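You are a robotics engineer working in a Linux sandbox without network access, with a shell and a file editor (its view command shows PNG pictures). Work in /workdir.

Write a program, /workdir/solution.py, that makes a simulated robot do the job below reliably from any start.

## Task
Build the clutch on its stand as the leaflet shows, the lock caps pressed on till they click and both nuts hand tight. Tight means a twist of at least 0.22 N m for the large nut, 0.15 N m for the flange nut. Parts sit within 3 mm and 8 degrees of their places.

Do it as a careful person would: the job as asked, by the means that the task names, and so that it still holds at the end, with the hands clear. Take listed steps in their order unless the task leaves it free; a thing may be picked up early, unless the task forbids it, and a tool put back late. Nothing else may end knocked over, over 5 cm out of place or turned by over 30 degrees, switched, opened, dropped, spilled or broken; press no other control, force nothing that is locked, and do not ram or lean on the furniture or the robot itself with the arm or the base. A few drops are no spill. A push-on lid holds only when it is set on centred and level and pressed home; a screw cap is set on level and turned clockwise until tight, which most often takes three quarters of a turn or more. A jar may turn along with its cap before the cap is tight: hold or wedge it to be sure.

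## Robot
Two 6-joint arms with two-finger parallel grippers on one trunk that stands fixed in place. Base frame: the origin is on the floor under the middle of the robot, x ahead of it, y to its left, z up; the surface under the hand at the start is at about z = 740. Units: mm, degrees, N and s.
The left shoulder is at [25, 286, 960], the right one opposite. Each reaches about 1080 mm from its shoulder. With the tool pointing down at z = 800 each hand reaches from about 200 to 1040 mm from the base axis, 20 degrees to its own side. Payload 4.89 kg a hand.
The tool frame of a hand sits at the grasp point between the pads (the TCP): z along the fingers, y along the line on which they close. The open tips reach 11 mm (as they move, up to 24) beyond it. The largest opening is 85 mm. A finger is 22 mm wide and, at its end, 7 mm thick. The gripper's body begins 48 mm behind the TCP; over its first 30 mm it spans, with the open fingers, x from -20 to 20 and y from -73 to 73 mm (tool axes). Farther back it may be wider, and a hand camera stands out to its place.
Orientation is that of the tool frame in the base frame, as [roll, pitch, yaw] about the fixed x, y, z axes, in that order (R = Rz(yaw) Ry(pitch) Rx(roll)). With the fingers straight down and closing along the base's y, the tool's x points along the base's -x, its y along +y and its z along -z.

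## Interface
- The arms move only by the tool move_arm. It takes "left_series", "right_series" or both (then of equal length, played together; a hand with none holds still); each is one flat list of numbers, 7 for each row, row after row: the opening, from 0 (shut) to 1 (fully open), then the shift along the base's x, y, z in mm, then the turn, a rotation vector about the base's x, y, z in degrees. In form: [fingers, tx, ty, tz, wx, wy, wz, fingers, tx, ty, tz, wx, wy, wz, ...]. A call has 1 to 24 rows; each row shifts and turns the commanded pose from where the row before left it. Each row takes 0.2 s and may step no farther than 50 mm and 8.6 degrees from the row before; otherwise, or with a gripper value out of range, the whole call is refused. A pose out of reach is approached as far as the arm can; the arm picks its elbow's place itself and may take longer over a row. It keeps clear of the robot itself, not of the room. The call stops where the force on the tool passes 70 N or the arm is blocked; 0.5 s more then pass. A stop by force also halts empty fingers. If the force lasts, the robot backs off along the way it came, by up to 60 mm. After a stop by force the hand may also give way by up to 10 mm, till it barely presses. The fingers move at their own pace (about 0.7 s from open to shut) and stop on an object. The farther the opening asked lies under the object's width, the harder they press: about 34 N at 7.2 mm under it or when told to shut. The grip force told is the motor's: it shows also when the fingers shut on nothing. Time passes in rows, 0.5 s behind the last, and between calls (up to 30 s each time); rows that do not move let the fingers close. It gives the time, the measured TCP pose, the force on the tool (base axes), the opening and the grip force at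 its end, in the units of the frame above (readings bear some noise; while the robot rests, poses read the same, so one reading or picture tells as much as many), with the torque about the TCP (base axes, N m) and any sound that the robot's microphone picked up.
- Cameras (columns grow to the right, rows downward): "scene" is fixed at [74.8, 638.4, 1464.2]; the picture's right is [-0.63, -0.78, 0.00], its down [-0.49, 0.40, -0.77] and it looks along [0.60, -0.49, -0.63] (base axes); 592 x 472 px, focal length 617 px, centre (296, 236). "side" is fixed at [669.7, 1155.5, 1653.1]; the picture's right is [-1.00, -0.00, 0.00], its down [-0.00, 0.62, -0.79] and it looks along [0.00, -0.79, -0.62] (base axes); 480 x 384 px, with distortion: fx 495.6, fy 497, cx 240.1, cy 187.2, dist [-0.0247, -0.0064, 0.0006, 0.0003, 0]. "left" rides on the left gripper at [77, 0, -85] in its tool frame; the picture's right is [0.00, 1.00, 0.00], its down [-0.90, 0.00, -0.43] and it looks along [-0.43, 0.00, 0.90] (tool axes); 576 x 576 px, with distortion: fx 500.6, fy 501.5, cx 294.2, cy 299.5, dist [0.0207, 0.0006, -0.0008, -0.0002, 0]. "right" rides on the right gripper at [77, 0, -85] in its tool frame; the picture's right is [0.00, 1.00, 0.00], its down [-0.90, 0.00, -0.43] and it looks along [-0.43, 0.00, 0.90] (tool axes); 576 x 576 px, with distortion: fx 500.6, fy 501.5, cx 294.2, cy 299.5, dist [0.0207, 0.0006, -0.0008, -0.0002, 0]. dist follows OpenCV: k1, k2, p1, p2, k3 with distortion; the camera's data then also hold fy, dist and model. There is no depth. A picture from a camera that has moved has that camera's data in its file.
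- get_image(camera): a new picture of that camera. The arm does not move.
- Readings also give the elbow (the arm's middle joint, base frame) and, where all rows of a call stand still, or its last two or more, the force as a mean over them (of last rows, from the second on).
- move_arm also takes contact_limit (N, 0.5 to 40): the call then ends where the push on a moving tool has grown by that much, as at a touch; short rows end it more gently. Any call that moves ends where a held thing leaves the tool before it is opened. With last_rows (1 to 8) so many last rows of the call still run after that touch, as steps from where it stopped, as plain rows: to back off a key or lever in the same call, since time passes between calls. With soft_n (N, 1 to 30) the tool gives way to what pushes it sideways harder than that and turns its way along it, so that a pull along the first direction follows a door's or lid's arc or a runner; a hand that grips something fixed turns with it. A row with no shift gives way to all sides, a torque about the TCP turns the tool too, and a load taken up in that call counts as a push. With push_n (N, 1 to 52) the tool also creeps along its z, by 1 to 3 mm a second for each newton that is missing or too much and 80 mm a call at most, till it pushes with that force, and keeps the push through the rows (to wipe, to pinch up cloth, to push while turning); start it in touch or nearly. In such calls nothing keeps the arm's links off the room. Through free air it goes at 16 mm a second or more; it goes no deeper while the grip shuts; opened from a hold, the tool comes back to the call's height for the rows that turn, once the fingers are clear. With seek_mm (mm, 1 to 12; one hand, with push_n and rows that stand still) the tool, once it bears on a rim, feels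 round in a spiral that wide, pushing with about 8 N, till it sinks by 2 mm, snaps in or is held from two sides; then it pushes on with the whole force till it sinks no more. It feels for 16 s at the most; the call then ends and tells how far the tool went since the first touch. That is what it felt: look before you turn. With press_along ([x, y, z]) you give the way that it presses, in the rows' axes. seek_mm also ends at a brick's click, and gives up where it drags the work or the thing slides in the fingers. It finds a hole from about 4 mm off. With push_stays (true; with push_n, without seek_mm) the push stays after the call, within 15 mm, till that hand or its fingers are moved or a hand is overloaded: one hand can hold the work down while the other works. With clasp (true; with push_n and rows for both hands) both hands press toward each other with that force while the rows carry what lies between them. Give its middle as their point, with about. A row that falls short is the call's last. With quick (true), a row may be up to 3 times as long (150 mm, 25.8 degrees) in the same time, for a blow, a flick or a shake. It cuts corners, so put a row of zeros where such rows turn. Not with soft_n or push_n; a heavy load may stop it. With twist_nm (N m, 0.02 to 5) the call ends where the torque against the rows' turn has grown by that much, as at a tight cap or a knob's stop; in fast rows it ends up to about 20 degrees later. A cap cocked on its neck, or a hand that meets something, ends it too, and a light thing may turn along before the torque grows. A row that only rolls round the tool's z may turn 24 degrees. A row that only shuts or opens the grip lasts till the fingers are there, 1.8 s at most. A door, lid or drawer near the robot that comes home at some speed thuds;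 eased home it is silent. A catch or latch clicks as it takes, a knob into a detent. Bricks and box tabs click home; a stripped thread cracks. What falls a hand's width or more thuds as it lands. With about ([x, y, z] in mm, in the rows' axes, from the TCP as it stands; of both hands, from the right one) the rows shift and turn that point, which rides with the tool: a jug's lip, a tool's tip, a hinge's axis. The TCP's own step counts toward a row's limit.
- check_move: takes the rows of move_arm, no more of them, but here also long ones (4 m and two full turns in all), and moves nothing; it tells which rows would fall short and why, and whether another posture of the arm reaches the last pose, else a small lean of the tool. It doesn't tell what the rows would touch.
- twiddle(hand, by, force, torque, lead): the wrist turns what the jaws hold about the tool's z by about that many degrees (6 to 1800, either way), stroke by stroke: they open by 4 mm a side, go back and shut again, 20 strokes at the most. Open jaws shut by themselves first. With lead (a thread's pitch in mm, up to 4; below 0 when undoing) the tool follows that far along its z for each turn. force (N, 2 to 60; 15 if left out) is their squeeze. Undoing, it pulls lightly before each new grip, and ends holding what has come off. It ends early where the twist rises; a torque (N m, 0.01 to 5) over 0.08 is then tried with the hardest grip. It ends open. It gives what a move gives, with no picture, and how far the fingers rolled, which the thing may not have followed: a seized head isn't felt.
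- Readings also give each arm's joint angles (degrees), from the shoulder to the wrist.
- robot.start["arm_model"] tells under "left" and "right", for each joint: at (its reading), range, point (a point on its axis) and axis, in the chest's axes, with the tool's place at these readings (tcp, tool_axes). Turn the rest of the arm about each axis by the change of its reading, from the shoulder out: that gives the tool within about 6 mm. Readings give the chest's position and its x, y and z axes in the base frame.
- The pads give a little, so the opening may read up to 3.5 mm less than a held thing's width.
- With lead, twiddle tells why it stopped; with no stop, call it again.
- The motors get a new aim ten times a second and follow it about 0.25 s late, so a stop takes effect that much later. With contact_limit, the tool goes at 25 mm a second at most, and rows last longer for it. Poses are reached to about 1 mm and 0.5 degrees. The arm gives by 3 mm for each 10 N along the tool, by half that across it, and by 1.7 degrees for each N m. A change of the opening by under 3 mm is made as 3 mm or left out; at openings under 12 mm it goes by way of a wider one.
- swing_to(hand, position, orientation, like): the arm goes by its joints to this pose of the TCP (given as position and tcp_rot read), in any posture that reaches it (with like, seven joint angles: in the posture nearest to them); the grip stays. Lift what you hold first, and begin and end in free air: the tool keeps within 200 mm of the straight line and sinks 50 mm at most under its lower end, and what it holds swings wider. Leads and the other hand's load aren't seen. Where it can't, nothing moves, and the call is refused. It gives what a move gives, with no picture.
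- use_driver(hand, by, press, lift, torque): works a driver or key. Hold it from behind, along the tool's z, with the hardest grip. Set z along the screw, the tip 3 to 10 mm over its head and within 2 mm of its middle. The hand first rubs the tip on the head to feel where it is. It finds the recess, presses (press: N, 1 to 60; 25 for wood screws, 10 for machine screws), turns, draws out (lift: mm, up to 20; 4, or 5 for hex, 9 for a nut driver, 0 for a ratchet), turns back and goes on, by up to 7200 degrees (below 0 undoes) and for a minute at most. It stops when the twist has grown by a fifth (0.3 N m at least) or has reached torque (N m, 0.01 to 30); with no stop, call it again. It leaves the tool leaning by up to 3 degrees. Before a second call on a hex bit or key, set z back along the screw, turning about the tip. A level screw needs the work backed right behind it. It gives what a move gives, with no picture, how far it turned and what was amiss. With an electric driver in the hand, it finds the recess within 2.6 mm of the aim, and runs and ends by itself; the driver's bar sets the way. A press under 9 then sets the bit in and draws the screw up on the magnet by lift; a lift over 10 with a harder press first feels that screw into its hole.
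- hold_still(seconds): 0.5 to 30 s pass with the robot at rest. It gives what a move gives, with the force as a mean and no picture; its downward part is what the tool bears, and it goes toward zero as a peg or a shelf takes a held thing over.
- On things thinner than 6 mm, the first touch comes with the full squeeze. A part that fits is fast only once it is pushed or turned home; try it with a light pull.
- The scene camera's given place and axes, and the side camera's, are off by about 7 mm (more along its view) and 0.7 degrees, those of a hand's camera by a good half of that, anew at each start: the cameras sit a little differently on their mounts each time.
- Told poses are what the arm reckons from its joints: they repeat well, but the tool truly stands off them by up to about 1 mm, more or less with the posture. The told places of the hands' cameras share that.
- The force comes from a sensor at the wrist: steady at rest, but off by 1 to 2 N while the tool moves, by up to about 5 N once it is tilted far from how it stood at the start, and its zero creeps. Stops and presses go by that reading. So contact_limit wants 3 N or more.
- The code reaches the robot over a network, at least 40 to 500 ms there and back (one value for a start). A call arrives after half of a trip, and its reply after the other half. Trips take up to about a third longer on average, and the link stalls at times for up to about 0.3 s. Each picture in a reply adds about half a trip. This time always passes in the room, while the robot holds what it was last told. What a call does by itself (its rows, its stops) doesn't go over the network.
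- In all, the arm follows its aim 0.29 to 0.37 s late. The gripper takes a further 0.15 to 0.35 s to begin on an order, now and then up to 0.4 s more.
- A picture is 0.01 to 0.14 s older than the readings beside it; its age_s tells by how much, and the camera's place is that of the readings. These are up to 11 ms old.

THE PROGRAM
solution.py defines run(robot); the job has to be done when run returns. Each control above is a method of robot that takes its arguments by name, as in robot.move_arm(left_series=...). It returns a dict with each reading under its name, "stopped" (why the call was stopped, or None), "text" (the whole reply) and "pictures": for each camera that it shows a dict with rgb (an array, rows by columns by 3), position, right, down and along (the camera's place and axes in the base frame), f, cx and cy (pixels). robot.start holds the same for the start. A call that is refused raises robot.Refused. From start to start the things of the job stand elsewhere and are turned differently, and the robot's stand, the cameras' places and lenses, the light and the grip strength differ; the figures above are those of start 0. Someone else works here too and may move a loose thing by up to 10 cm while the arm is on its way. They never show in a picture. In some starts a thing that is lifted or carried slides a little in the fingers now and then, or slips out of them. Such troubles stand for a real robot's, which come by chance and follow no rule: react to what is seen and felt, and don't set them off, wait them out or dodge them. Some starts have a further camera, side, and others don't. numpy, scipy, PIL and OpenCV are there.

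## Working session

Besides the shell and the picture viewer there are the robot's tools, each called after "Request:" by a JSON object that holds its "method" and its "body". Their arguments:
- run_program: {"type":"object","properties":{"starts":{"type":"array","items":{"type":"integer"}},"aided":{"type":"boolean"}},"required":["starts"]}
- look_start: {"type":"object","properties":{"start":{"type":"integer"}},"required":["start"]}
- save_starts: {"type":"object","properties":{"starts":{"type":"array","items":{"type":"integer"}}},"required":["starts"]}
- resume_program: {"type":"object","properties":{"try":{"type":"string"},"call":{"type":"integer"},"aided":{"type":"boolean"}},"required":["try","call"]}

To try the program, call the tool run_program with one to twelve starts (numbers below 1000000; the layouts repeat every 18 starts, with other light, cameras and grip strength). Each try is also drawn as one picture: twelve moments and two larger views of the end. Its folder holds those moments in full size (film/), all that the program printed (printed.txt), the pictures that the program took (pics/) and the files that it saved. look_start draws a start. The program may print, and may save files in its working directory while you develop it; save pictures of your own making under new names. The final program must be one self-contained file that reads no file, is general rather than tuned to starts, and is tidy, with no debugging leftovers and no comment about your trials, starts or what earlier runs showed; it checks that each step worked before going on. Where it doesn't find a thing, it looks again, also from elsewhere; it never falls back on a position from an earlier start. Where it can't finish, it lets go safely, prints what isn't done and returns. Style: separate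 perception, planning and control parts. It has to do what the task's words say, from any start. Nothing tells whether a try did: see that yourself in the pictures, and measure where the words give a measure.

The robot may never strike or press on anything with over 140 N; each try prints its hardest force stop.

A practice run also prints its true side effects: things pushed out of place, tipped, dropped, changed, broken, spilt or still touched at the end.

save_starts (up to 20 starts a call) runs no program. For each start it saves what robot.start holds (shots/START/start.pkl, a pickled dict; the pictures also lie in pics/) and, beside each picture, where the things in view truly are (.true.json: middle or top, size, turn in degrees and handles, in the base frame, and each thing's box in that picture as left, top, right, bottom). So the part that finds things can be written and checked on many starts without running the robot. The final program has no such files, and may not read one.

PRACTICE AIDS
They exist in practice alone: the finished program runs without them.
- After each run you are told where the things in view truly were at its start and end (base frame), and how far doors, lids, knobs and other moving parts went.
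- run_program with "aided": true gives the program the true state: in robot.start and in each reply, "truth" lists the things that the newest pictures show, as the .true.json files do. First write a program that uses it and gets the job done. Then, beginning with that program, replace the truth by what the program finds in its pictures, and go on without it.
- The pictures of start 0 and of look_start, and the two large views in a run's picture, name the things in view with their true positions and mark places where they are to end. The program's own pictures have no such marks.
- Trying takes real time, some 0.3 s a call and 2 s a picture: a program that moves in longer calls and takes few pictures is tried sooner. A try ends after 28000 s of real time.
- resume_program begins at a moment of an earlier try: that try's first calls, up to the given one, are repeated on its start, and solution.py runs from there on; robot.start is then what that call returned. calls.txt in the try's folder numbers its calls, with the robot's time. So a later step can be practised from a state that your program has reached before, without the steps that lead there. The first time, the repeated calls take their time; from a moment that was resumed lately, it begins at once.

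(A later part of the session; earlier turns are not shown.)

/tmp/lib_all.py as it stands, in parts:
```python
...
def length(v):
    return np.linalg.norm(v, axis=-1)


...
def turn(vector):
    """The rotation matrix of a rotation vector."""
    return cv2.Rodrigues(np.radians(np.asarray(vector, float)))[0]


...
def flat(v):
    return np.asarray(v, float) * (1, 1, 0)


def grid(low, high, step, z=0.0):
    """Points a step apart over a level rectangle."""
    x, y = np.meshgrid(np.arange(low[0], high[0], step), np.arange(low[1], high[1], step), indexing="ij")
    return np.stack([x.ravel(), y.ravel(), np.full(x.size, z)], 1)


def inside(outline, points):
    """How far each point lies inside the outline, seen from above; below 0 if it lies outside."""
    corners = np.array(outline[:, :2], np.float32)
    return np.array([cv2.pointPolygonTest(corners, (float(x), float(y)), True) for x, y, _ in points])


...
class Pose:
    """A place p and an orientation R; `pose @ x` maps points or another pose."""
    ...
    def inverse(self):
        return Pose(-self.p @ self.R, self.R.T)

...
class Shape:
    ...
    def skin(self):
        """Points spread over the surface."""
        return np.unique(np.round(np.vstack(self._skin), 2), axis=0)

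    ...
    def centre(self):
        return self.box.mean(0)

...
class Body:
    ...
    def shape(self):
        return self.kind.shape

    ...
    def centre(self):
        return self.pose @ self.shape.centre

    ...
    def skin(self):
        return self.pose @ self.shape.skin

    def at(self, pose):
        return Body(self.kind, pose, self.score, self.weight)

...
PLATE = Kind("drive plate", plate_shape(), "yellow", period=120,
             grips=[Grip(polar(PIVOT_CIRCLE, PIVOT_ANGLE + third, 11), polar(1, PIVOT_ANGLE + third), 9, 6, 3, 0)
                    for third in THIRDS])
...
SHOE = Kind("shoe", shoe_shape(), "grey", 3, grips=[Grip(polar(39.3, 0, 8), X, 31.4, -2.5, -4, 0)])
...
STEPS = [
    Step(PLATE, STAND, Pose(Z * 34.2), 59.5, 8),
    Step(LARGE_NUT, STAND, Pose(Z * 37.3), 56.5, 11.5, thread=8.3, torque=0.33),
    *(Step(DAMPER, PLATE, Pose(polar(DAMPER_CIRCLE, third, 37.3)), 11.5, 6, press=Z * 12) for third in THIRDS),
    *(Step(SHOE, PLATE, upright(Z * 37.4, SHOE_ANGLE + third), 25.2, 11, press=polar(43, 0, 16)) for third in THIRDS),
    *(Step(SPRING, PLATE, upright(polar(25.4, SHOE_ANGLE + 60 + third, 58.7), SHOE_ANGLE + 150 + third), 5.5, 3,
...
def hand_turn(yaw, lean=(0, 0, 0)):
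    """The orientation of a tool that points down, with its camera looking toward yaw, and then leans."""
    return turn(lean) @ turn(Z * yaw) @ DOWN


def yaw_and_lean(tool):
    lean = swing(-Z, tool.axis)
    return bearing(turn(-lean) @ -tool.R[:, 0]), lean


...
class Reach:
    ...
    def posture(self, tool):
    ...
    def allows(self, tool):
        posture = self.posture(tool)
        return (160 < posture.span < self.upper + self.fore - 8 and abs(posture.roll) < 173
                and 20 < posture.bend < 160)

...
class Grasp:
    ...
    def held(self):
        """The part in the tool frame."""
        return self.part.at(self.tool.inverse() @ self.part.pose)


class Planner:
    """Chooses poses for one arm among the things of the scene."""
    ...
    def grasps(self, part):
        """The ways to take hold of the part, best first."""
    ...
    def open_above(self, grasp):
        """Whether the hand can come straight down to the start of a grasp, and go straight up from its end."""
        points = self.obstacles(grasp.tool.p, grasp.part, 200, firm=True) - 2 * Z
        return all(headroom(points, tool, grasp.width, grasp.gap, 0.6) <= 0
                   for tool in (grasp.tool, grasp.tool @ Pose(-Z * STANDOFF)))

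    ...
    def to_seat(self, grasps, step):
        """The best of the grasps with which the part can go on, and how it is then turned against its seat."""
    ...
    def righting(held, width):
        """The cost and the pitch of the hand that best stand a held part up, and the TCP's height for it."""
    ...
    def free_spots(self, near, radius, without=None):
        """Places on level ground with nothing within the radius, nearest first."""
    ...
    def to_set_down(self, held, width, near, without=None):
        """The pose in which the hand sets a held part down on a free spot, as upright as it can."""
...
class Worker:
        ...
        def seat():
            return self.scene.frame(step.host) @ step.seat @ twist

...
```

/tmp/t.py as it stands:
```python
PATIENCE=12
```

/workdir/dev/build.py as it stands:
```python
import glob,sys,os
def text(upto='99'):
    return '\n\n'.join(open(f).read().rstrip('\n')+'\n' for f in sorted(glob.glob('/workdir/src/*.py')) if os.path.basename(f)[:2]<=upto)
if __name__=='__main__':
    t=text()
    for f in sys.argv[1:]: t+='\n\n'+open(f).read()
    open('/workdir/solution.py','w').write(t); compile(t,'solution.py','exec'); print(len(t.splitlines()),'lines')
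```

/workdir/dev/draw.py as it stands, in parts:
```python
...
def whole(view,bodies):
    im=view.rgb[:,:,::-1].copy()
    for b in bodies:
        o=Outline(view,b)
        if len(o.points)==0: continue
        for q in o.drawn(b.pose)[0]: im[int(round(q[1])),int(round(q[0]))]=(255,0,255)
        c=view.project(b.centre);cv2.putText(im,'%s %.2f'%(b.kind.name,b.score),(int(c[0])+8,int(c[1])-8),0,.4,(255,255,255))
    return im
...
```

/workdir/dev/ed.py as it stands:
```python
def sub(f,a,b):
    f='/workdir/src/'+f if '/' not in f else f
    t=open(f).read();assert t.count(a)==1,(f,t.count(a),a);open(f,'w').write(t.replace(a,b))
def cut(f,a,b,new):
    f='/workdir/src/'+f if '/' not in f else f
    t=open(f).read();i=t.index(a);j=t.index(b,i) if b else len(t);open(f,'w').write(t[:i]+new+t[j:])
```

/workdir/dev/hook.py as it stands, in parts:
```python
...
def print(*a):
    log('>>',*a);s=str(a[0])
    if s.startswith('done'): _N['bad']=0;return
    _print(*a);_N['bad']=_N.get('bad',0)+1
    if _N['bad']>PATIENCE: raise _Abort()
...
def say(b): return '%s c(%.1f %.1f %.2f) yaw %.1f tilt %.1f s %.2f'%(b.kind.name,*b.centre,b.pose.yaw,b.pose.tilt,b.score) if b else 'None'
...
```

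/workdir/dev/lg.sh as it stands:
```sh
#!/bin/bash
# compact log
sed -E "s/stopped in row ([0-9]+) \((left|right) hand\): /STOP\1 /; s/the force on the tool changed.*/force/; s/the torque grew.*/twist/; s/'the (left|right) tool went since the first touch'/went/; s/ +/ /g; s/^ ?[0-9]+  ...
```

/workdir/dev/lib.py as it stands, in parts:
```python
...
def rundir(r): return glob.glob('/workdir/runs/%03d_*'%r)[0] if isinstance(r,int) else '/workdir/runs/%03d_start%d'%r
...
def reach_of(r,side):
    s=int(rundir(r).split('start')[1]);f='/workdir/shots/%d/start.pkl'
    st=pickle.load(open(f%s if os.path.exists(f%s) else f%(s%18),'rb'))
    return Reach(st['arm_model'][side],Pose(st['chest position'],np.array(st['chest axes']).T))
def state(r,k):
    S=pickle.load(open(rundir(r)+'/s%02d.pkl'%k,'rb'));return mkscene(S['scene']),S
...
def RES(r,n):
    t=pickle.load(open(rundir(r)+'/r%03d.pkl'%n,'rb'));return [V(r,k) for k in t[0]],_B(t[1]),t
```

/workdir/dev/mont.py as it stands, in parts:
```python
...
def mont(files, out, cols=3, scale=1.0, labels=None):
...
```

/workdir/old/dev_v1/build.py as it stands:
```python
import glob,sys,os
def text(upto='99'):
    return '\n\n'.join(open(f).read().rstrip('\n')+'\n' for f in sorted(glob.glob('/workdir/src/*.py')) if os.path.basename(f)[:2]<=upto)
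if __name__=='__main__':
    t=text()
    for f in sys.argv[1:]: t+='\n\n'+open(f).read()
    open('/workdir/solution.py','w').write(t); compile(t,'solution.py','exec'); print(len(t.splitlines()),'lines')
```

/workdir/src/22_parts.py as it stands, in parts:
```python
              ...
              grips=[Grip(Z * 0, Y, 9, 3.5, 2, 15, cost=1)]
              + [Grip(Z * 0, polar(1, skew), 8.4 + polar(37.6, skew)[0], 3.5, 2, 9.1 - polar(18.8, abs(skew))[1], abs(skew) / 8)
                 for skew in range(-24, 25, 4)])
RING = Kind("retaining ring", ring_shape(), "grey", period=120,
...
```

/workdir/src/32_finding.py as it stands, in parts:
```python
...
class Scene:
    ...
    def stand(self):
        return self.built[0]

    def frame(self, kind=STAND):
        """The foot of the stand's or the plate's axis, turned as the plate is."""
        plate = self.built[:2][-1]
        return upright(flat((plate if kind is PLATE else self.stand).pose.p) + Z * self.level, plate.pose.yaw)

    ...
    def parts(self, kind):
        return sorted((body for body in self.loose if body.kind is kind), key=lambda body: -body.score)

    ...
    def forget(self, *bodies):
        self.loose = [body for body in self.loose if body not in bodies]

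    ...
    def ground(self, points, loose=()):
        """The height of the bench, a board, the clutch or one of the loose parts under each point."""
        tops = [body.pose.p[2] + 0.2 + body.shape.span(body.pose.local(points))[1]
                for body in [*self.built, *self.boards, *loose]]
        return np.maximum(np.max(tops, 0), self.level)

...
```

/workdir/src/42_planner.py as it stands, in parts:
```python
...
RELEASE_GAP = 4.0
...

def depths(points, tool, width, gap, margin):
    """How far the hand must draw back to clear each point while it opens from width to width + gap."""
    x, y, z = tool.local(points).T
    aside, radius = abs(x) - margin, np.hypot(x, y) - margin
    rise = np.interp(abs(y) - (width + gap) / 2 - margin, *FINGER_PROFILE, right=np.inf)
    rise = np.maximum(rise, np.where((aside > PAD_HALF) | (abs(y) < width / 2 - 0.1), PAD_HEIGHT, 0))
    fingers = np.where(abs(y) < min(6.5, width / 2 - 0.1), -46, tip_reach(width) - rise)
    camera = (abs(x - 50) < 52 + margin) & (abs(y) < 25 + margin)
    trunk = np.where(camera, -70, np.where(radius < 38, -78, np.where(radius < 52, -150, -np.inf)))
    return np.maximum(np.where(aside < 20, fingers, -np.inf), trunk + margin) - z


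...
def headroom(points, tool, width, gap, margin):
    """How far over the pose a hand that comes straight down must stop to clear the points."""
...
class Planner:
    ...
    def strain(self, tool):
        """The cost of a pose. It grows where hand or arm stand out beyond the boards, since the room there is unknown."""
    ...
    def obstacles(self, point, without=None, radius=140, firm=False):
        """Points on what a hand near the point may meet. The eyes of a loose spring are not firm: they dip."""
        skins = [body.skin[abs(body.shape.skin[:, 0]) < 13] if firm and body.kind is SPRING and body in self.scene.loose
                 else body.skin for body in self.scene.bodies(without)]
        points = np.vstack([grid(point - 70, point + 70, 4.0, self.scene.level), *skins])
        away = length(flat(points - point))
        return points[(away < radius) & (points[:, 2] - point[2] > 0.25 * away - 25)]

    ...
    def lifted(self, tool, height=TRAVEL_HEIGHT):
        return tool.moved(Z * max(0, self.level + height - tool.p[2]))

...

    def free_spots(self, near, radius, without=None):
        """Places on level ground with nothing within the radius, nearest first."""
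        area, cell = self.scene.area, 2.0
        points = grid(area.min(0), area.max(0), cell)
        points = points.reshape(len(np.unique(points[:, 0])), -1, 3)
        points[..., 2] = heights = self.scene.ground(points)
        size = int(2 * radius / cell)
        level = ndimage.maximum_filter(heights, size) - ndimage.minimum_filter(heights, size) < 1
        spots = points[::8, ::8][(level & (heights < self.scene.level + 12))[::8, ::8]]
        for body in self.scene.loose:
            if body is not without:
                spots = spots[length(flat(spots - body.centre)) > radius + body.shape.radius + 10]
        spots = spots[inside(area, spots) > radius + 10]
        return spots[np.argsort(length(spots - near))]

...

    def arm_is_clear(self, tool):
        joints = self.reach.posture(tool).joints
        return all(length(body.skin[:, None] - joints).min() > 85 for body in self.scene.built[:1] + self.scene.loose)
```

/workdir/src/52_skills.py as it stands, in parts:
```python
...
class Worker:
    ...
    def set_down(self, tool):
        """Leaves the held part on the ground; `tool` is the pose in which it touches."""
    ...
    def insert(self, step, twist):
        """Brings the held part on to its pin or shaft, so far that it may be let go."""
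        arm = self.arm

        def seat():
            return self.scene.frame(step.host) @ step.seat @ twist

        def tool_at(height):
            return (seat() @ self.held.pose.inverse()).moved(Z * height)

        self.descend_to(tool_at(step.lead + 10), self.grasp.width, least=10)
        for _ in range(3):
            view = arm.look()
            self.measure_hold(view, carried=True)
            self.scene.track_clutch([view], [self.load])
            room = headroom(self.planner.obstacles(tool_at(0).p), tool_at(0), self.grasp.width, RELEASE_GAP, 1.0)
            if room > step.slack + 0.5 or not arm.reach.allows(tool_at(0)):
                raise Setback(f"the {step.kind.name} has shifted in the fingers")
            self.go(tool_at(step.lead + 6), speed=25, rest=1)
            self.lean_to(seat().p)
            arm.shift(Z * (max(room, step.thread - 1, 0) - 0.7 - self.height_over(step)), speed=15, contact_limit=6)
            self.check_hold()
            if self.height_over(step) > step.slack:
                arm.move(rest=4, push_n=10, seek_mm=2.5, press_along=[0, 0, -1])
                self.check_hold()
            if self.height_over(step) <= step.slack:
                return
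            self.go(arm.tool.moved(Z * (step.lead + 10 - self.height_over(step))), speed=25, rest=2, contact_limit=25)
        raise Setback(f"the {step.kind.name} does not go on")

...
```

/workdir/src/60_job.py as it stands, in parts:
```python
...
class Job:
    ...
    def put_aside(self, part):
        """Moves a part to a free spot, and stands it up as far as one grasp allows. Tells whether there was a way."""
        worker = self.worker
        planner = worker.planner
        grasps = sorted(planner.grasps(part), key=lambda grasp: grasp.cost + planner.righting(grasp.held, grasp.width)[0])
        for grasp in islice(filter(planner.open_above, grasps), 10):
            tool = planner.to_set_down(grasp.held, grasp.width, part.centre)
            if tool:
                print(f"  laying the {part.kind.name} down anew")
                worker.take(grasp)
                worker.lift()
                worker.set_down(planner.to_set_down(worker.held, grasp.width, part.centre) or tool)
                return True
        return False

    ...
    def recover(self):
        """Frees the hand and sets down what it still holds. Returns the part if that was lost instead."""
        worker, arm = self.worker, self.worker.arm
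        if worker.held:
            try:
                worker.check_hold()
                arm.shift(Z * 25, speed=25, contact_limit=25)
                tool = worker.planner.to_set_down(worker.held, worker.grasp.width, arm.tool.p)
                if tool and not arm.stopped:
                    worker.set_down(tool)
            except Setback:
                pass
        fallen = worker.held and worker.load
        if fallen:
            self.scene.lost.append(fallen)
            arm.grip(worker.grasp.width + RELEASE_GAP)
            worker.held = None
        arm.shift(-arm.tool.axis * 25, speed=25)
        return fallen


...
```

```bash
cd /workdir; cat > /tmp/a.py <<'E'
from lib import *
R=(27,38)
vs,b,t=RES(R,246)
sc=vs[0].scene;S=state(R,6)[1];sc.level=S['level']
print(sc.level,[say(x) for x in sc.boards],[say(x) for x in sc.parts(SHOE)])
old=[x for x in sc.parts(SHOE) if length(x.centre-b.centre)<5];sc.forget(*old);sc.loose.append(b)
p=Planner(reach_of(R,'right'),sc)
for b in sc.parts(SHOE):
  G=p.grasps(b);print(say(b),len(G))
  for g in G[:12]: print('cost %.1f lean %.0f yaw %.0f gap %d spare %.1f'%(g.cost,180-g.tool.tilt,yaw_and_lean(g.tool)[0],g.gap,g.spare),p.open_above(g),p.reach.posture(g.tool).roll,p.righting(g.held,g.width))
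  for st in STEPS[5:8]:
    print(p.to_seat(G,st) is not None,[ (round(p.reach.posture(sc.frame(PLATE)@st.seat@g.held.pose.inverse()).roll)) for g in G[:12]])
  if G: print(p.to_set_down(G[0].held,G[0].width,b.centre), len(p.free_spots(b.centre,b.shape.radius+14)),len(p.free_spots(b.centre,b.shape.radius+14,b)),b.shape.radius)
mont([whole(v,sc.loose) for v in vs]+[cv2.imread(sorted(glob.glob(rundir(R)+'/film/*'))[-1])],'/workdir/view/a.png',3,.8)
E
dev/py /tmp/a.py
```

```text
739.7605734911963 ['shoe parts board c(548.96 -330.36 750.66) yaw 0.0 tilt 0.0 s 0.79', 'drum parts board c(548.55 269.69 752.91) yaw 0.3 tilt 0.0 s 0.65'] ['shoe c(669.32 -296.92 762.44) yaw 82.7 tilt 0.0 s 0.82', 'shoe c(623.75 -506.67 753.78) yaw -103.9 tilt 0.5 s 0.72']
shoe c(669.23 -296.81 762.35) yaw 82.7 tilt 0.0 s 0.82 5
cost 0.0 lean 0 yaw -7 gap 10 spare 1.5 True -6.583090990628432 (np.float64(2.1344341156289847e-07), 0, np.float64(34.12375826453069))
cost 0.3 lean 5 yaw -7 gap 10 spare 1.5 True -6.31627857784017 (np.float64(0.18500032113786166), 6, np.float64(34.64175106767087))
cost 0.3 lean 5 yaw -7 gap 10 spare 1.5 True -6.8191648286918864 (np.float64(0.18499967886251856), -6, np.float64(34.641747297313856))
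cost 0.5 lean 10 yaw -7 gap 10 spare 1.5 True -6.024041125804933 (np.float64(0.21499967886247298), 9, np.float64(34.307633768954766))
cost 0.5 lean 10 yaw -7 gap 10 spare 1.5 True -7.018354677515055 (np.float64(0.21500032113777054), -9, np.float64(34.307637218841656))
True [59, 57, 61, 55, 63]
False [-175, -175, -175, -175, -175]
True [-61, -59, -62, -57, -64]
None 0 1 43.710903102086554
shoe c(623.75 -506.67 753.78) yaw -103.9 tilt 0.5 s 0.72 5
cost 1.0 lean 10 yaw -14 gap 10 spare 1.5 True 9.330405186180691 (np.float64(0.1931901435318515), -9, np.float64(34.19038657575227))
cost 3.6 lean 5 yaw -14 gap 10 spare 1.5 True 8.990224643096758 (np.float64(0.20680985646815542), -6, np.float64(34.76967566313004))
cost 6.5 lean 0 yaw -14 gap 10 spare 1.5 True 8.623646479187336 (np.float64(0.0), 0, np.float64(34.12375826453058))
cost 10.2 lean 5 yaw -14 gap 10 spare 1.5 True 8.196936865837115 (np.float64(0.16319014353185146), 6, np.float64(34.51361473861713))
cost 13.9 lean 10 yaw -14 gap 10 spare 1.5 True 7.758250401145095 (np.float64(0.23680985646815542), 9, np.float64(34.42468310758955))
True [-125, -123, -121, -119, -117]
True [5, 5, 5, 5, 5]
True [123, 121, 119, 118, 116]
None 0 0 43.710903102086554
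```

View /workdir/view/a.png

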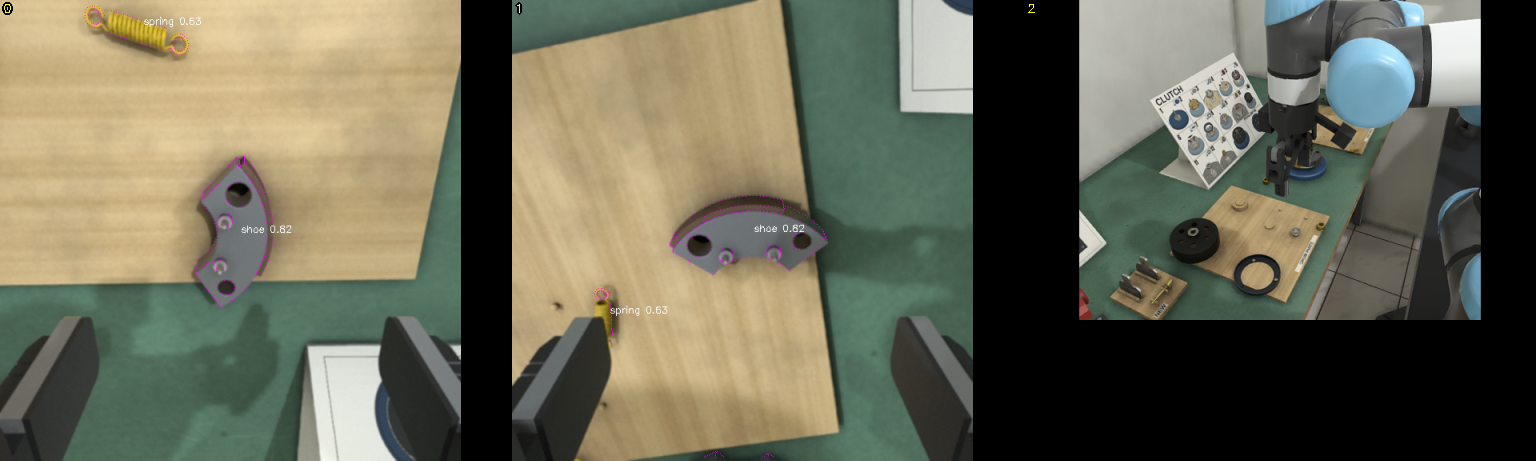

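```bash
cd /workdir; W=125 dev/lg.sh 027_start37 | grep -B4 -A6 "did not close"; echo; W=125 dev/lg.sh 027_start48 | grep -B4 -A32 "did not close" | grep -v track
```

```text
692 c288 rec [286, 288] spring c(377.6 -288.8 744.41) yaw 71.3 tilt 27.6 s 0.80 d [0.19 0.06 0.33] gap -0.1
692 c288 take spring w 46 gap 10 cost 3.4 spare 0.5 lean 10 yaw -11 held [-6. 0. 19.36]
706 c293 grip 40.6 -> 40.3 [376.28 -288.02 765.72] [-1.1 -1. -0.3]
708 c294 grip 55.6 -> 56.5 [376.38 -288.02 765.72] [-1.1 -1. -0.5]
708 c294 >> the fingers did not close on the spring
719 c299 track [-0.02 -0.04] -0.08
719 c299 rec [297, 299] spring c(569.3 -39.5 788.24) yaw 2.7 tilt 0.0 s 0.05 d [1.11 8.65 -10.45] gap -3.2
731 c303 rec [301, 303] spring c(376.3 -289.7 744.45) yaw 63.6 tilt 0.0 s 0.82 d [-1.29 -0.9 0.04] gap -0.0
731 c303 take spring w 45 gap 10 cost 2.7 spare 1.5 lean 0 yaw -10 held [-3. 0. 18.56]
744 c308 grip 39.5 -> 44.3 [373.18 -290.02 762.82] [-1. -1.2 0. ]
744 c309 hold 309 s 0.62 moved [-0.03 -0.03 0. ] [0. -0. -0.1] w 44.3

593 c286 rec [284, 286] spring c(720.0 -428.6 743.96) yaw 58.9 tilt 0.0 s 0.84 d [-0.02 -0.82 -0.49] gap 0.5
593 c286 take spring w 43 gap 6 cost 5.9 spare 1.0 lean 5 yaw -7 held [1.5 0. 19.32]
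604 c291 grip 37.7 -> 38.0 [723.49 -430.03 763.39] [-0.4 -0.6 -1.1]
606 c292 grip 48.7 -> 49.2 [723.39 -430.03 763.29] [-0.6 -0.3 -0.8]
606 c292 >> the fingers did not close on the spring
616 c297 rec [295, 297] spring c(635.3 -79.1 797.10) yaw -44.0 tilt 0.0 s 0.14 d [0.7 0.46 -0.59] gap 16.4
626 c301 rec [299, 301] spring c(710.1 -428.5 744.70) yaw 103.1 tilt 90.0 s 0.00 d [-9.98 0.15 0.74] gap -0.6
635 c305 rec [303, 305] spring c(739.5 -441.3 743.75) yaw -165.4 tilt 58.1 s 0.75 d [-0.02 0.1 0.02] gap 0.2
635 c305 >> laying the spring down anew
635 c305 take spring w 9 gap 10 cost 1.2 spare 1.5 lean 0 yaw 15 held [0. 0. 20.99]
648 c310 grip 4.0 -> 8.8 [739.99 -440.83 764.69] [0.2 -0.3 -1.1]
648 c311 hold 311 s 0.79 moved [0.12 -0.01 -0. ] [-0. -0. -0.37] w 8.8
668 c320 rec [318, 320] spring c(650.2 -439.7 752.59) yaw 135.1 tilt 61.7 s 0.56 d [-0.24 0.21 0.05] gap 0.4
668 c320 >> laying the spring down anew
668 c320 take spring w 46 gap 10 cost 2.6 spare 1.5 lean 1 yaw -135 held [-9. 0. 18.34]
684 c325 grip 41.0 -> 46.0 [657.19 -433.13 770.89] [0. -0.1 -1. ]
684 c326 hold 326 s 0.55 moved [-0.27 -0.11 -0. ] [0. 0. -0.86] w 46.0
696 c329 send {} p [657.69 -429.83 790.09] roll 33.8 F [1.1 -0.7 0.1] T [0.04 -0.02 -0.07] w 39.2 STOP16 the held thing left 
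696 c329 >> the spring has slipped from the fingers
708 c335 rec [333, 335] spring c(636.0 -77.9 797.99) yaw -46.7 tilt 90.0 s 0.10 d [1.19 1.64 0.29] gap 17.3
726 c343 rec [341, 343] spring c(476.0 -251.9 752.91) yaw 58.0 tilt 0.0 s 0.67 d [0.08 -0.15 -0.54] gap 0.8
726 c343 take spring w 9 gap 10 cost 4.1 spare 1.5 lean 0 yaw 58 held [13.5 0. 20.99]
740 c349 grip 4.0 -> 8.8 [483.49 -240.73 773.99] [-0.8 -0.1 -0.5]
740 c350 hold 350 s 0.67 moved [-0.06 -0.24 -0. ] [0. -0. 0.49] w 8.8
750 c354 hold 354 s 0.68 moved [0.2 0.07 -0. ] [-0. -0. -0.68] w 8.8
753 c356 inserted [0.71 0.1 0.87] F [-0.8 0.3 2.9]
766 c362 rec [360, 362] spring c(635.1 -79.4 798.58) yaw -43.8 tilt 0.0 s 0.65 d [0.32 0.18 0.88] gap 17.9
766 c362 STEP 9 spring
775 c366 rec [364, 366] spring c(528.1 -260.0 752.86) yaw 162.4 tilt 0.0 s 0.63 d [0.04 0.08 0.25] gap 0.8
775 c366 take spring w 46 gap 10 cost 0.5 spare 1.5 lean 0 yaw 72 held [0. -0. 18.34]
787 c371 grip 41.0 -> 46.0 [528.09 -261.13 770.69] [-0.4 -0.1 -1. ]
787 c372 hold 372 s 0.54 moved [-0.02 -0.23 0. ] [0. -0. -0.83] w 46.0
796 c376 hold 376 s 0.64 moved [-0.12 -0.04 0. ] [0. -0. 0.04] w 46.0
```

```bash
cd /workdir; W=125 dev/lg.sh 027_start44 | grep -B6 -A3 "shifted"| grep -v track; echo;  W=125 dev/lg.sh 027_start44 | grep -B1 -A5 "laying the lock"| grep -v track; W=135 dev/lg.sh 027_start44 | grep -B12 -m1 "tight at"
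```

```text
736 c335 rec [333, 335] spring c(418.0 -351.9 752.73) yaw 140.7 tilt 0.0 s 0.59 d [-0.07 0.36 0.98] gap -0.8
736 c335 take spring w 9 gap 10 cost 1.2 spare 1.5 lean 0 yaw -39 held [0. 0. 20.99]
754 c340 grip 4.0 -> 8.9 [417.67 -351.69 774.04] [0.2 -0.8 1.5]
754 c341 hold 341 s 0.64 moved [0.07 -0.11 -0. ] [0. 0. 0.] w 8.9
764 c346 hold 346 s 0.67 moved [-0.1 -0.04 -0. ] [0. -0. 0.09] w 8.9
764 c346 >> the spring has shifted in the fingers
787 c356 rec [354, 356] spring c(581.5 -111.4 799.70) yaw -97.8 tilt 0.0 s 0.25 d [0.61 -0.03 0.54] gap 17.6
795 c360 rec [358, 360] spring c(483.2 -104.9 744.76) yaw 164.5 tilt 0.0 s 0.80 d [-0.67 0.41 -0.2 ] gap -0.2

1128 c516 rec [514, 516] lock cap c(364.4 -275.2 745.41) yaw -175.5 tilt 90.0 s 0.52 d [-0.68 0.21 0.15] gap -1.0
1128 c516 >> laying the lock cap down anew
1128 c516 take lock cap w 12 gap 10 cost 1.5 spare 2.5 lean 0 yaw 4 held [-7.5 0. 20.01]
1142 c521 grip 2.0 -> 11.5 [357.67 -275.49 765.44] [0.4 -0.9 1. ]
1142 c522 hold 522 s 0.68 moved [-0.13 -0.09 -0. ] [0. 0. -0.08] w 11.5
1168 c533 rec [531, 533] lock cap c(421.6 -268.1 753.62) yaw -151.1 tilt 180.0 s 0.60 d [1.2 -3.43 -0.87] gap 0.6
1168 c533 >> laying the lock cap down anew
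1168 c533 take lock cap w 12 gap 10 cost 1.4 spare 0.9 lean 10 yaw -1 held [-4.49 -0. 24.07]
1188 c538 grip 2.0 -> 11.5 [412.87 -268.09 777.64] [0.2 -0.9 1.2]
1188 c539 hold 539 s 0.62 moved [-0.58 -0.1 -0. ] [0. 0. -0.01] w 11.5
1214 c550 rec [548, 550] lock cap c(420.5 -260.8 755.35) yaw -91.2 tilt 90.0 s 0.52 d [-0.17 2.63 0.43] gap 0.3
1226 c554 rec [552, 554] lock cap c(420.5 -260.9 755.10) yaw -89.9 tilt 90.0 s 0.56 d [-0.01 -0.25 1.42] gap 0.1
1226 c554 >> laying the lock cap down anew
1226 c554 take lock cap w 12 gap 10 cost 2.1 spare 2.5 lean 0 yaw 90 held [-7.5 -0. 20.01]
1238 c559 grip 2.0 -> 11.5 [419.37 -268.19 775.44] [0.1 -0.9 1.2]
1238 c560 hold 560 s 0.64 moved [-0.24 -0.11 -0. ] [0. 0. -0.23] w 11.5
1266 c571 rec [569, 571] lock cap c(420.6 -268.4 752.88) yaw 157.1 tilt 0.0 s 0.74 d [0.97 -3.51 -1.88] gap -0.2
1266 c571 take lock cap w 12 gap 10 cost 0.0 spare 0.8 lean 0 yaw 7 held [0.01 0.01 24.2 ]
303 c133 send {'push_n': 5, 'twist_nm': 0.198} p [606.43 -114.78 805.31] roll -154.8 F [-0.6 -2.3 6.1] T [0. 0.08 0.04] w 38.9 
321 c139 send {'push_n': 5, 'twist_nm': 0.198} p [605.73 -114.58 802.91] roll -154.6 F [-0.1 -3.1 4.9] T [0.2 0.26 0.03] w 38.9 
338 c145 send {'push_n': 5, 'twist_nm': 0.198} p [606.53 -114.68 802.51] roll -154.8 F [0.2 2. 6.9] T [-0.35 0.09 0.05] w 38.9 
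349 c150 send {'push_n': 5, 'twist_nm': 0.198} p [606.93 -114.38 802.61] roll 87.5 F [-1.9 1. 1.8] T [0.05 0. -0.22] w 38.9 STOP10 twis
356 c155 send {} p [606.43 -114.28 802.91] roll 147.7 F [-1.7 -0.5 0.1] T [0.22 -0.18 0.13] w 38.9 
357 c156 send {} p [606.43 -114.28 802.91] roll 146.4 F [0. -0.5 -0.1] T [-0.28 0.17 0.26] w 38.9 
358 c157 send {} p [606.43 -114.28 802.91] roll 145.8 F [0.4 0.2 0.2] T [-0.23 -0.05 0.27] w 38.9 
360 c158 send {} p [606.43 -114.28 802.91] roll 144.6 F [-1.5 1.4 1.2] T [-0.08 -0.31 0.32] w 38.9 
361 c159 send {} p [606.43 -114.28 802.91] roll 143.7 F [-1.6 1. 1.6] T [0.19 -0.06 0.28] w 38.9 
362 c160 send {} p [606.43 -114.28 802.91] roll 142.7 F [-1.5 0.3 2.5] T [0.15 0.06 0.25] w 38.9 
364 c161 send {} p [606.43 -114.28 802.91] roll 141.8 F [-2.3 1.2 1.7] T [-0.06 -0.12 0.37] w 39.1 
365 c162 send {} p [606.43 -114.28 802.91] roll 141.0 F [-0.1 -0.2 0. ] T [-0.04 -0.06 0.44] w 39.1 
365 c162 >> tight at 0.44 N m
```

```bash
cd /workdir; for s in 37 44 48 38; do echo == $s; W=200 dev/lg.sh 027_start$s | grep -B14 "tight at" | grep -E "twist$|send \{\}|tight" | sed -E 's/.*roll ([-0-9.]+) F.*T \[[-0-9. ]* ([-0-9.]+) ?\] w [0-9.]+/\1:\2/' | tr '\n' ' '; echo; done
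```

```text
== 37
96.5:-0.21 STOP8 twist 156.9:0.23  155.5:0.26  154.8:0.16  153.6:0.27  152.8:0.21  151.8:0.38  150.8:0.34  149.9:0.41  340 c138 >> tight at 0.38 N m 109.3:0.07  108.5:0.07  107.4:0.11  106.6:0.1  105.5:0.11  104.7:0.1  103.4:0.12  102.6:0.16  101.7:0.15  100.8:0.18  99.5:0.17  98.6:0.17  97.6:0.22  96.6:0.24  1467 c623 >> tight at 0.27 N m 
== 44
87.5:-0.22 STOP10 twist 147.7:0.13  146.4:0.26  145.8:0.27  144.6:0.32  143.7:0.28  142.7:0.25  141.8:0.37  141.0:0.44  365 c162 >> tight at 0.44 N m 99.4:0.12  98.4:0.12  97.3:0.17  96.4:0.15  95.3:0.17  94.5:0.13  93.2:0.18  92.5:0.19  91.2:0.22  90.4:0.2  89.2:0.24  88.5:0.22  87.4:0.27  86.6:0.26  1607 c739 >> tight at 0.25 N m 
== 48
97.3:-0.21 STOP8 twist 157.1:0.11  156.4:0.23  155.3:0.11  154.4:0.34  153.6:0.24  152.6:0.36  151.7:0.35  304 c137 >> tight at 0.35 N m 102.0:0.11  100.9:0.15  100.0:0.12  98.9:0.14  98.1:0.12  96.7:0.16  95.9:0.16  95.0:0.2  94.1:0.2  92.9:0.22  92.1:0.2  91.0:0.23  90.2:0.2  89.1:0.32  1456 c696 >> tight at 0.34 N m 
== 38
99.5:-0.27 STOP8 twist 99.8:0.23  98.7:0.21  97.7:0.27  96.6:0.25  95.8:0.3  94.9:0.33  338 c135 >> tight at 0.36 N m 
```

```bash
cd /workdir/dev; cat > /tmp/e.py <<'E'
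from ed import *
cut('42_planner.py','    def free_spots(','    def arm_is_clear','''    def free_ground(self, without):
        """Points a cell apart on the ground, as rows and columns, and how far each is from any edge, peg or part."""
        scene, area = self.scene, self.scene.area
        points = grid(area.min(0) - CELL, area.max(0) + CELL, CELL)
        points = points.reshape(len(np.unique(points[:, 0])), -1, 3)
        points[..., 2] = heights = scene.ground(points)
        free = (ndimage.morphological_gradient(heights, 3) < 1) & (heights < scene.level + 12)
        free[free] = inside(area, points[free]) > 0
        for body in scene.loose:
            if body is not without:
                free[cells_of(body.skin, points)] = False
        return points, CELL * ndimage.distance_transform_edt(free)

    def to_set_down(self, held, width, near, without=None):
        """The pose in which the hand sets a held part down on a free spot, as upright as it can."""
        _, pitch, height = self.righting(held, width)
        points, room = self.free_ground(without)
        spots = points[::5, ::5][room[::5, ::5] > 12]
        options = []
        for yaw in range(-165, 166, 15):
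            R = turn(Z * yaw) @ hand_turn(0, Y * pitch)
            footprint = (held.skin[::1 + len(held.skin) // 300] - held.centre) @ R.T
            margins = room[cells_of(spots[:, None] + footprint, points)].min(1)
            options += [(length(spot - near) / 100 + max(0, 28 - margin) / 8, spot, R)
                        for spot, margin in zip(spots, margins) if margin > 4]
        lowest, choice = np.inf, None
        for cost, spot, R in sorted(options, key=lambda option: option[0]):
            if cost > lowest - 0.5:
                break
            tool = Pose(spot - flat(R @ held.centre) + Z * height, R)
            cost += self.strain(tool) + 0.6 * (abs(self.reach.posture(tool).roll) < 25)  # to take it either way round
            if cost < lowest and self.reach.allows(self.lifted(tool)) and self.arm_is_clear(tool):
                around = self.obstacles(spot, without, 350)
                if headroom(around[around[:, 2] > spot[2] + 1], tool, width, 10, 8) < -3:
                    lowest, choice = cost, tool
        return choice

''')
sub('42_planner.py','''

def depths(points''','''CELL = 2.0  # of the map of free ground


def cells_of(points, cells):
    """The row and column of the cell under each point."""
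    index = np.round((points - cells[0, 0]) / CELL).astype(int)
    return tuple(np.clip(index[..., k], 0, cells.shape[k] - 1) for k in (0, 1))


def depths(points''')
sub('60_job.py','planner.to_set_down(grasp.held, grasp.width, part.centre)\n','planner.to_set_down(grasp.held, grasp.width, part.centre, part)\n')
sub('60_job.py','''                tool = worker.planner.to_set_down(worker.held, worker.grasp.width, arm.tool.p)
                if tool and not arm.stopped:
                    worker.set_down(tool)
''','''                back = worker.grasp.part.pose @ worker.held.pose.inverse()
                if not arm.stopped:
                    worker.set_down(worker.planner.to_set_down(worker.held, worker.grasp.width, back.p) or back)
''')
sub('22_parts.py','abs(skew) / 8)\n                 for skew in range(-24, 25, 4)])','abs(skew) / 6)\n                 for skew in range(-16, 17, 4)])')
sub('52_skills.py','self.grasp.width, RELEASE_GAP, 1.0)','self.grasp.width, RELEASE_GAP, 0.6)')
E
./py /tmp/e.py; sed -n 14,20p ../src/42_planner.py; cat > /tmp/a.py <<'E'
from lib import *
for s in (37,38,44,48):
  R=(27,s)
  sc,S=state(R,0);sc.level=S['level']
  for b in sc.loose:
    p=Planner(reach_of(R,'left' if b.centre[1]>sc.stand.centre[1] else 'right'),sc)
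    G=p.grasps(b)
    if not G: print('NO GRASP',say(b));continue
    t0=time.time();t=p.to_set_down(G[0].held,G[0].width,b.centre,b);t1=time.time()-t0
    if t is None: print(s,b.kind.name,'NONE %.1fs'%t1,end=' | ');continue
    pts,room=p.free_ground(b);L=G[0].held.at(t@G[0].held.pose)
    print(b.kind.name[:6],'%.0f/%.0f/%.1fs'%(length(L.centre-b.centre),room[cells_of(L.skin,pts)].min(),t1),end=' | ')
  print()
E
./py /tmp/a.py
```

```text
CLOSE, MIDDLING, FAR = 180.0, 330.0, 480.0   # distances to look from
LOOK_HEIGHT, TRAVEL_HEIGHT = 130.0, 165.0   # of the TCP over the bench, at least
CELL = 2.0  # of the map of free ground


def cells_of(points, cells):
    """The row and column of the cell under each point."""
shoe 4/32/0.9s | shoe 7/28/0.9s | shoe 15/26/0.8s | spring 113/22/1.0s | spring 66/22/0.9s | spring 77/27/0.9s | damper 39/24/0.9s | damper 67/28/1.0s | damper 49/31/1.1s | lock c 62/24/0.8s | lock c 26/28/0.8s | lock c 50/34/0.8s | drum 157/25/0.8s | drive  139/30/0.9s | retain 108/29/0.8s | large  94/28/0.8s | flange 22/23/0.8s | washer 51/30/0.8s | spacer 4/28/1.0s | 
shoe 31/28/0.8s | shoe 36/26/0.8s | shoe 136/28/0.7s | spring 56/22/0.9s | spring 54/30/0.9s | spring 11/31/0.8s | damper 5/30/1.0s | damper 13/34/0.9s | damper 35/28/1.0s | lock c 80/30/0.8s | lock c 32/27/0.7s | lock c 34/31/0.8s | drum 68/19/0.8s | drive  82/4/0.9s | retain 48/28/0.9s | large  98/30/1.0s | flange 102/30/1.0s | washer 49/28/0.8s | spacer 2/52/1.0s | 
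shoe 6/33/0.9s | shoe 6/28/0.8s | shoe 15/28/0.7s | spring 106/28/0.9s | spring 60/27/0.9s | spring 29/23/0.8s | damper 8/28/1.0s | damper 30/32/1.0s | damper 131/33/1.1s | lock c 54/31/0.8s | lock c 35/27/0.7s | lock c 92/28/0.8s | drum 30/20/1.4s | drive  266/24/1.0s | retain 64/31/0.9s | large  164/30/0.9s | flange 94/28/0.9s | washer 51/28/0.8s | spacer 3/42/1.8s | 
shoe 140/28/1.9s | shoe 51/28/1.0s | shoe 87/30/1.0s | spring 52/30/1.0s | spring 57/36/1.0s | spring 60/30/1.1s | damper 9/30/1.1s | damper 45/28/1.1s | damper 40/30/1.0s | lock c 21/20/0.8s | lock c 3/44/1.0s | lock c 77/31/1.0s | drum 101/22/0.9s | drive  218/26/0.8s | retain 84/28/0.8s | large  63/29/0.9s | flange 65/28/1.0s | washer 50/28/0.8s | spacer 55/32/1.0s | 
```

```bash
cd /workdir/dev; python3 build.py hook.py /tmp/t.py; df -h /workdir | tail -1; du -sh ../runs
```

```text
2200 lines
/dev/vda        252G  5.4G   76G   7% /
3.3G	../runs
```

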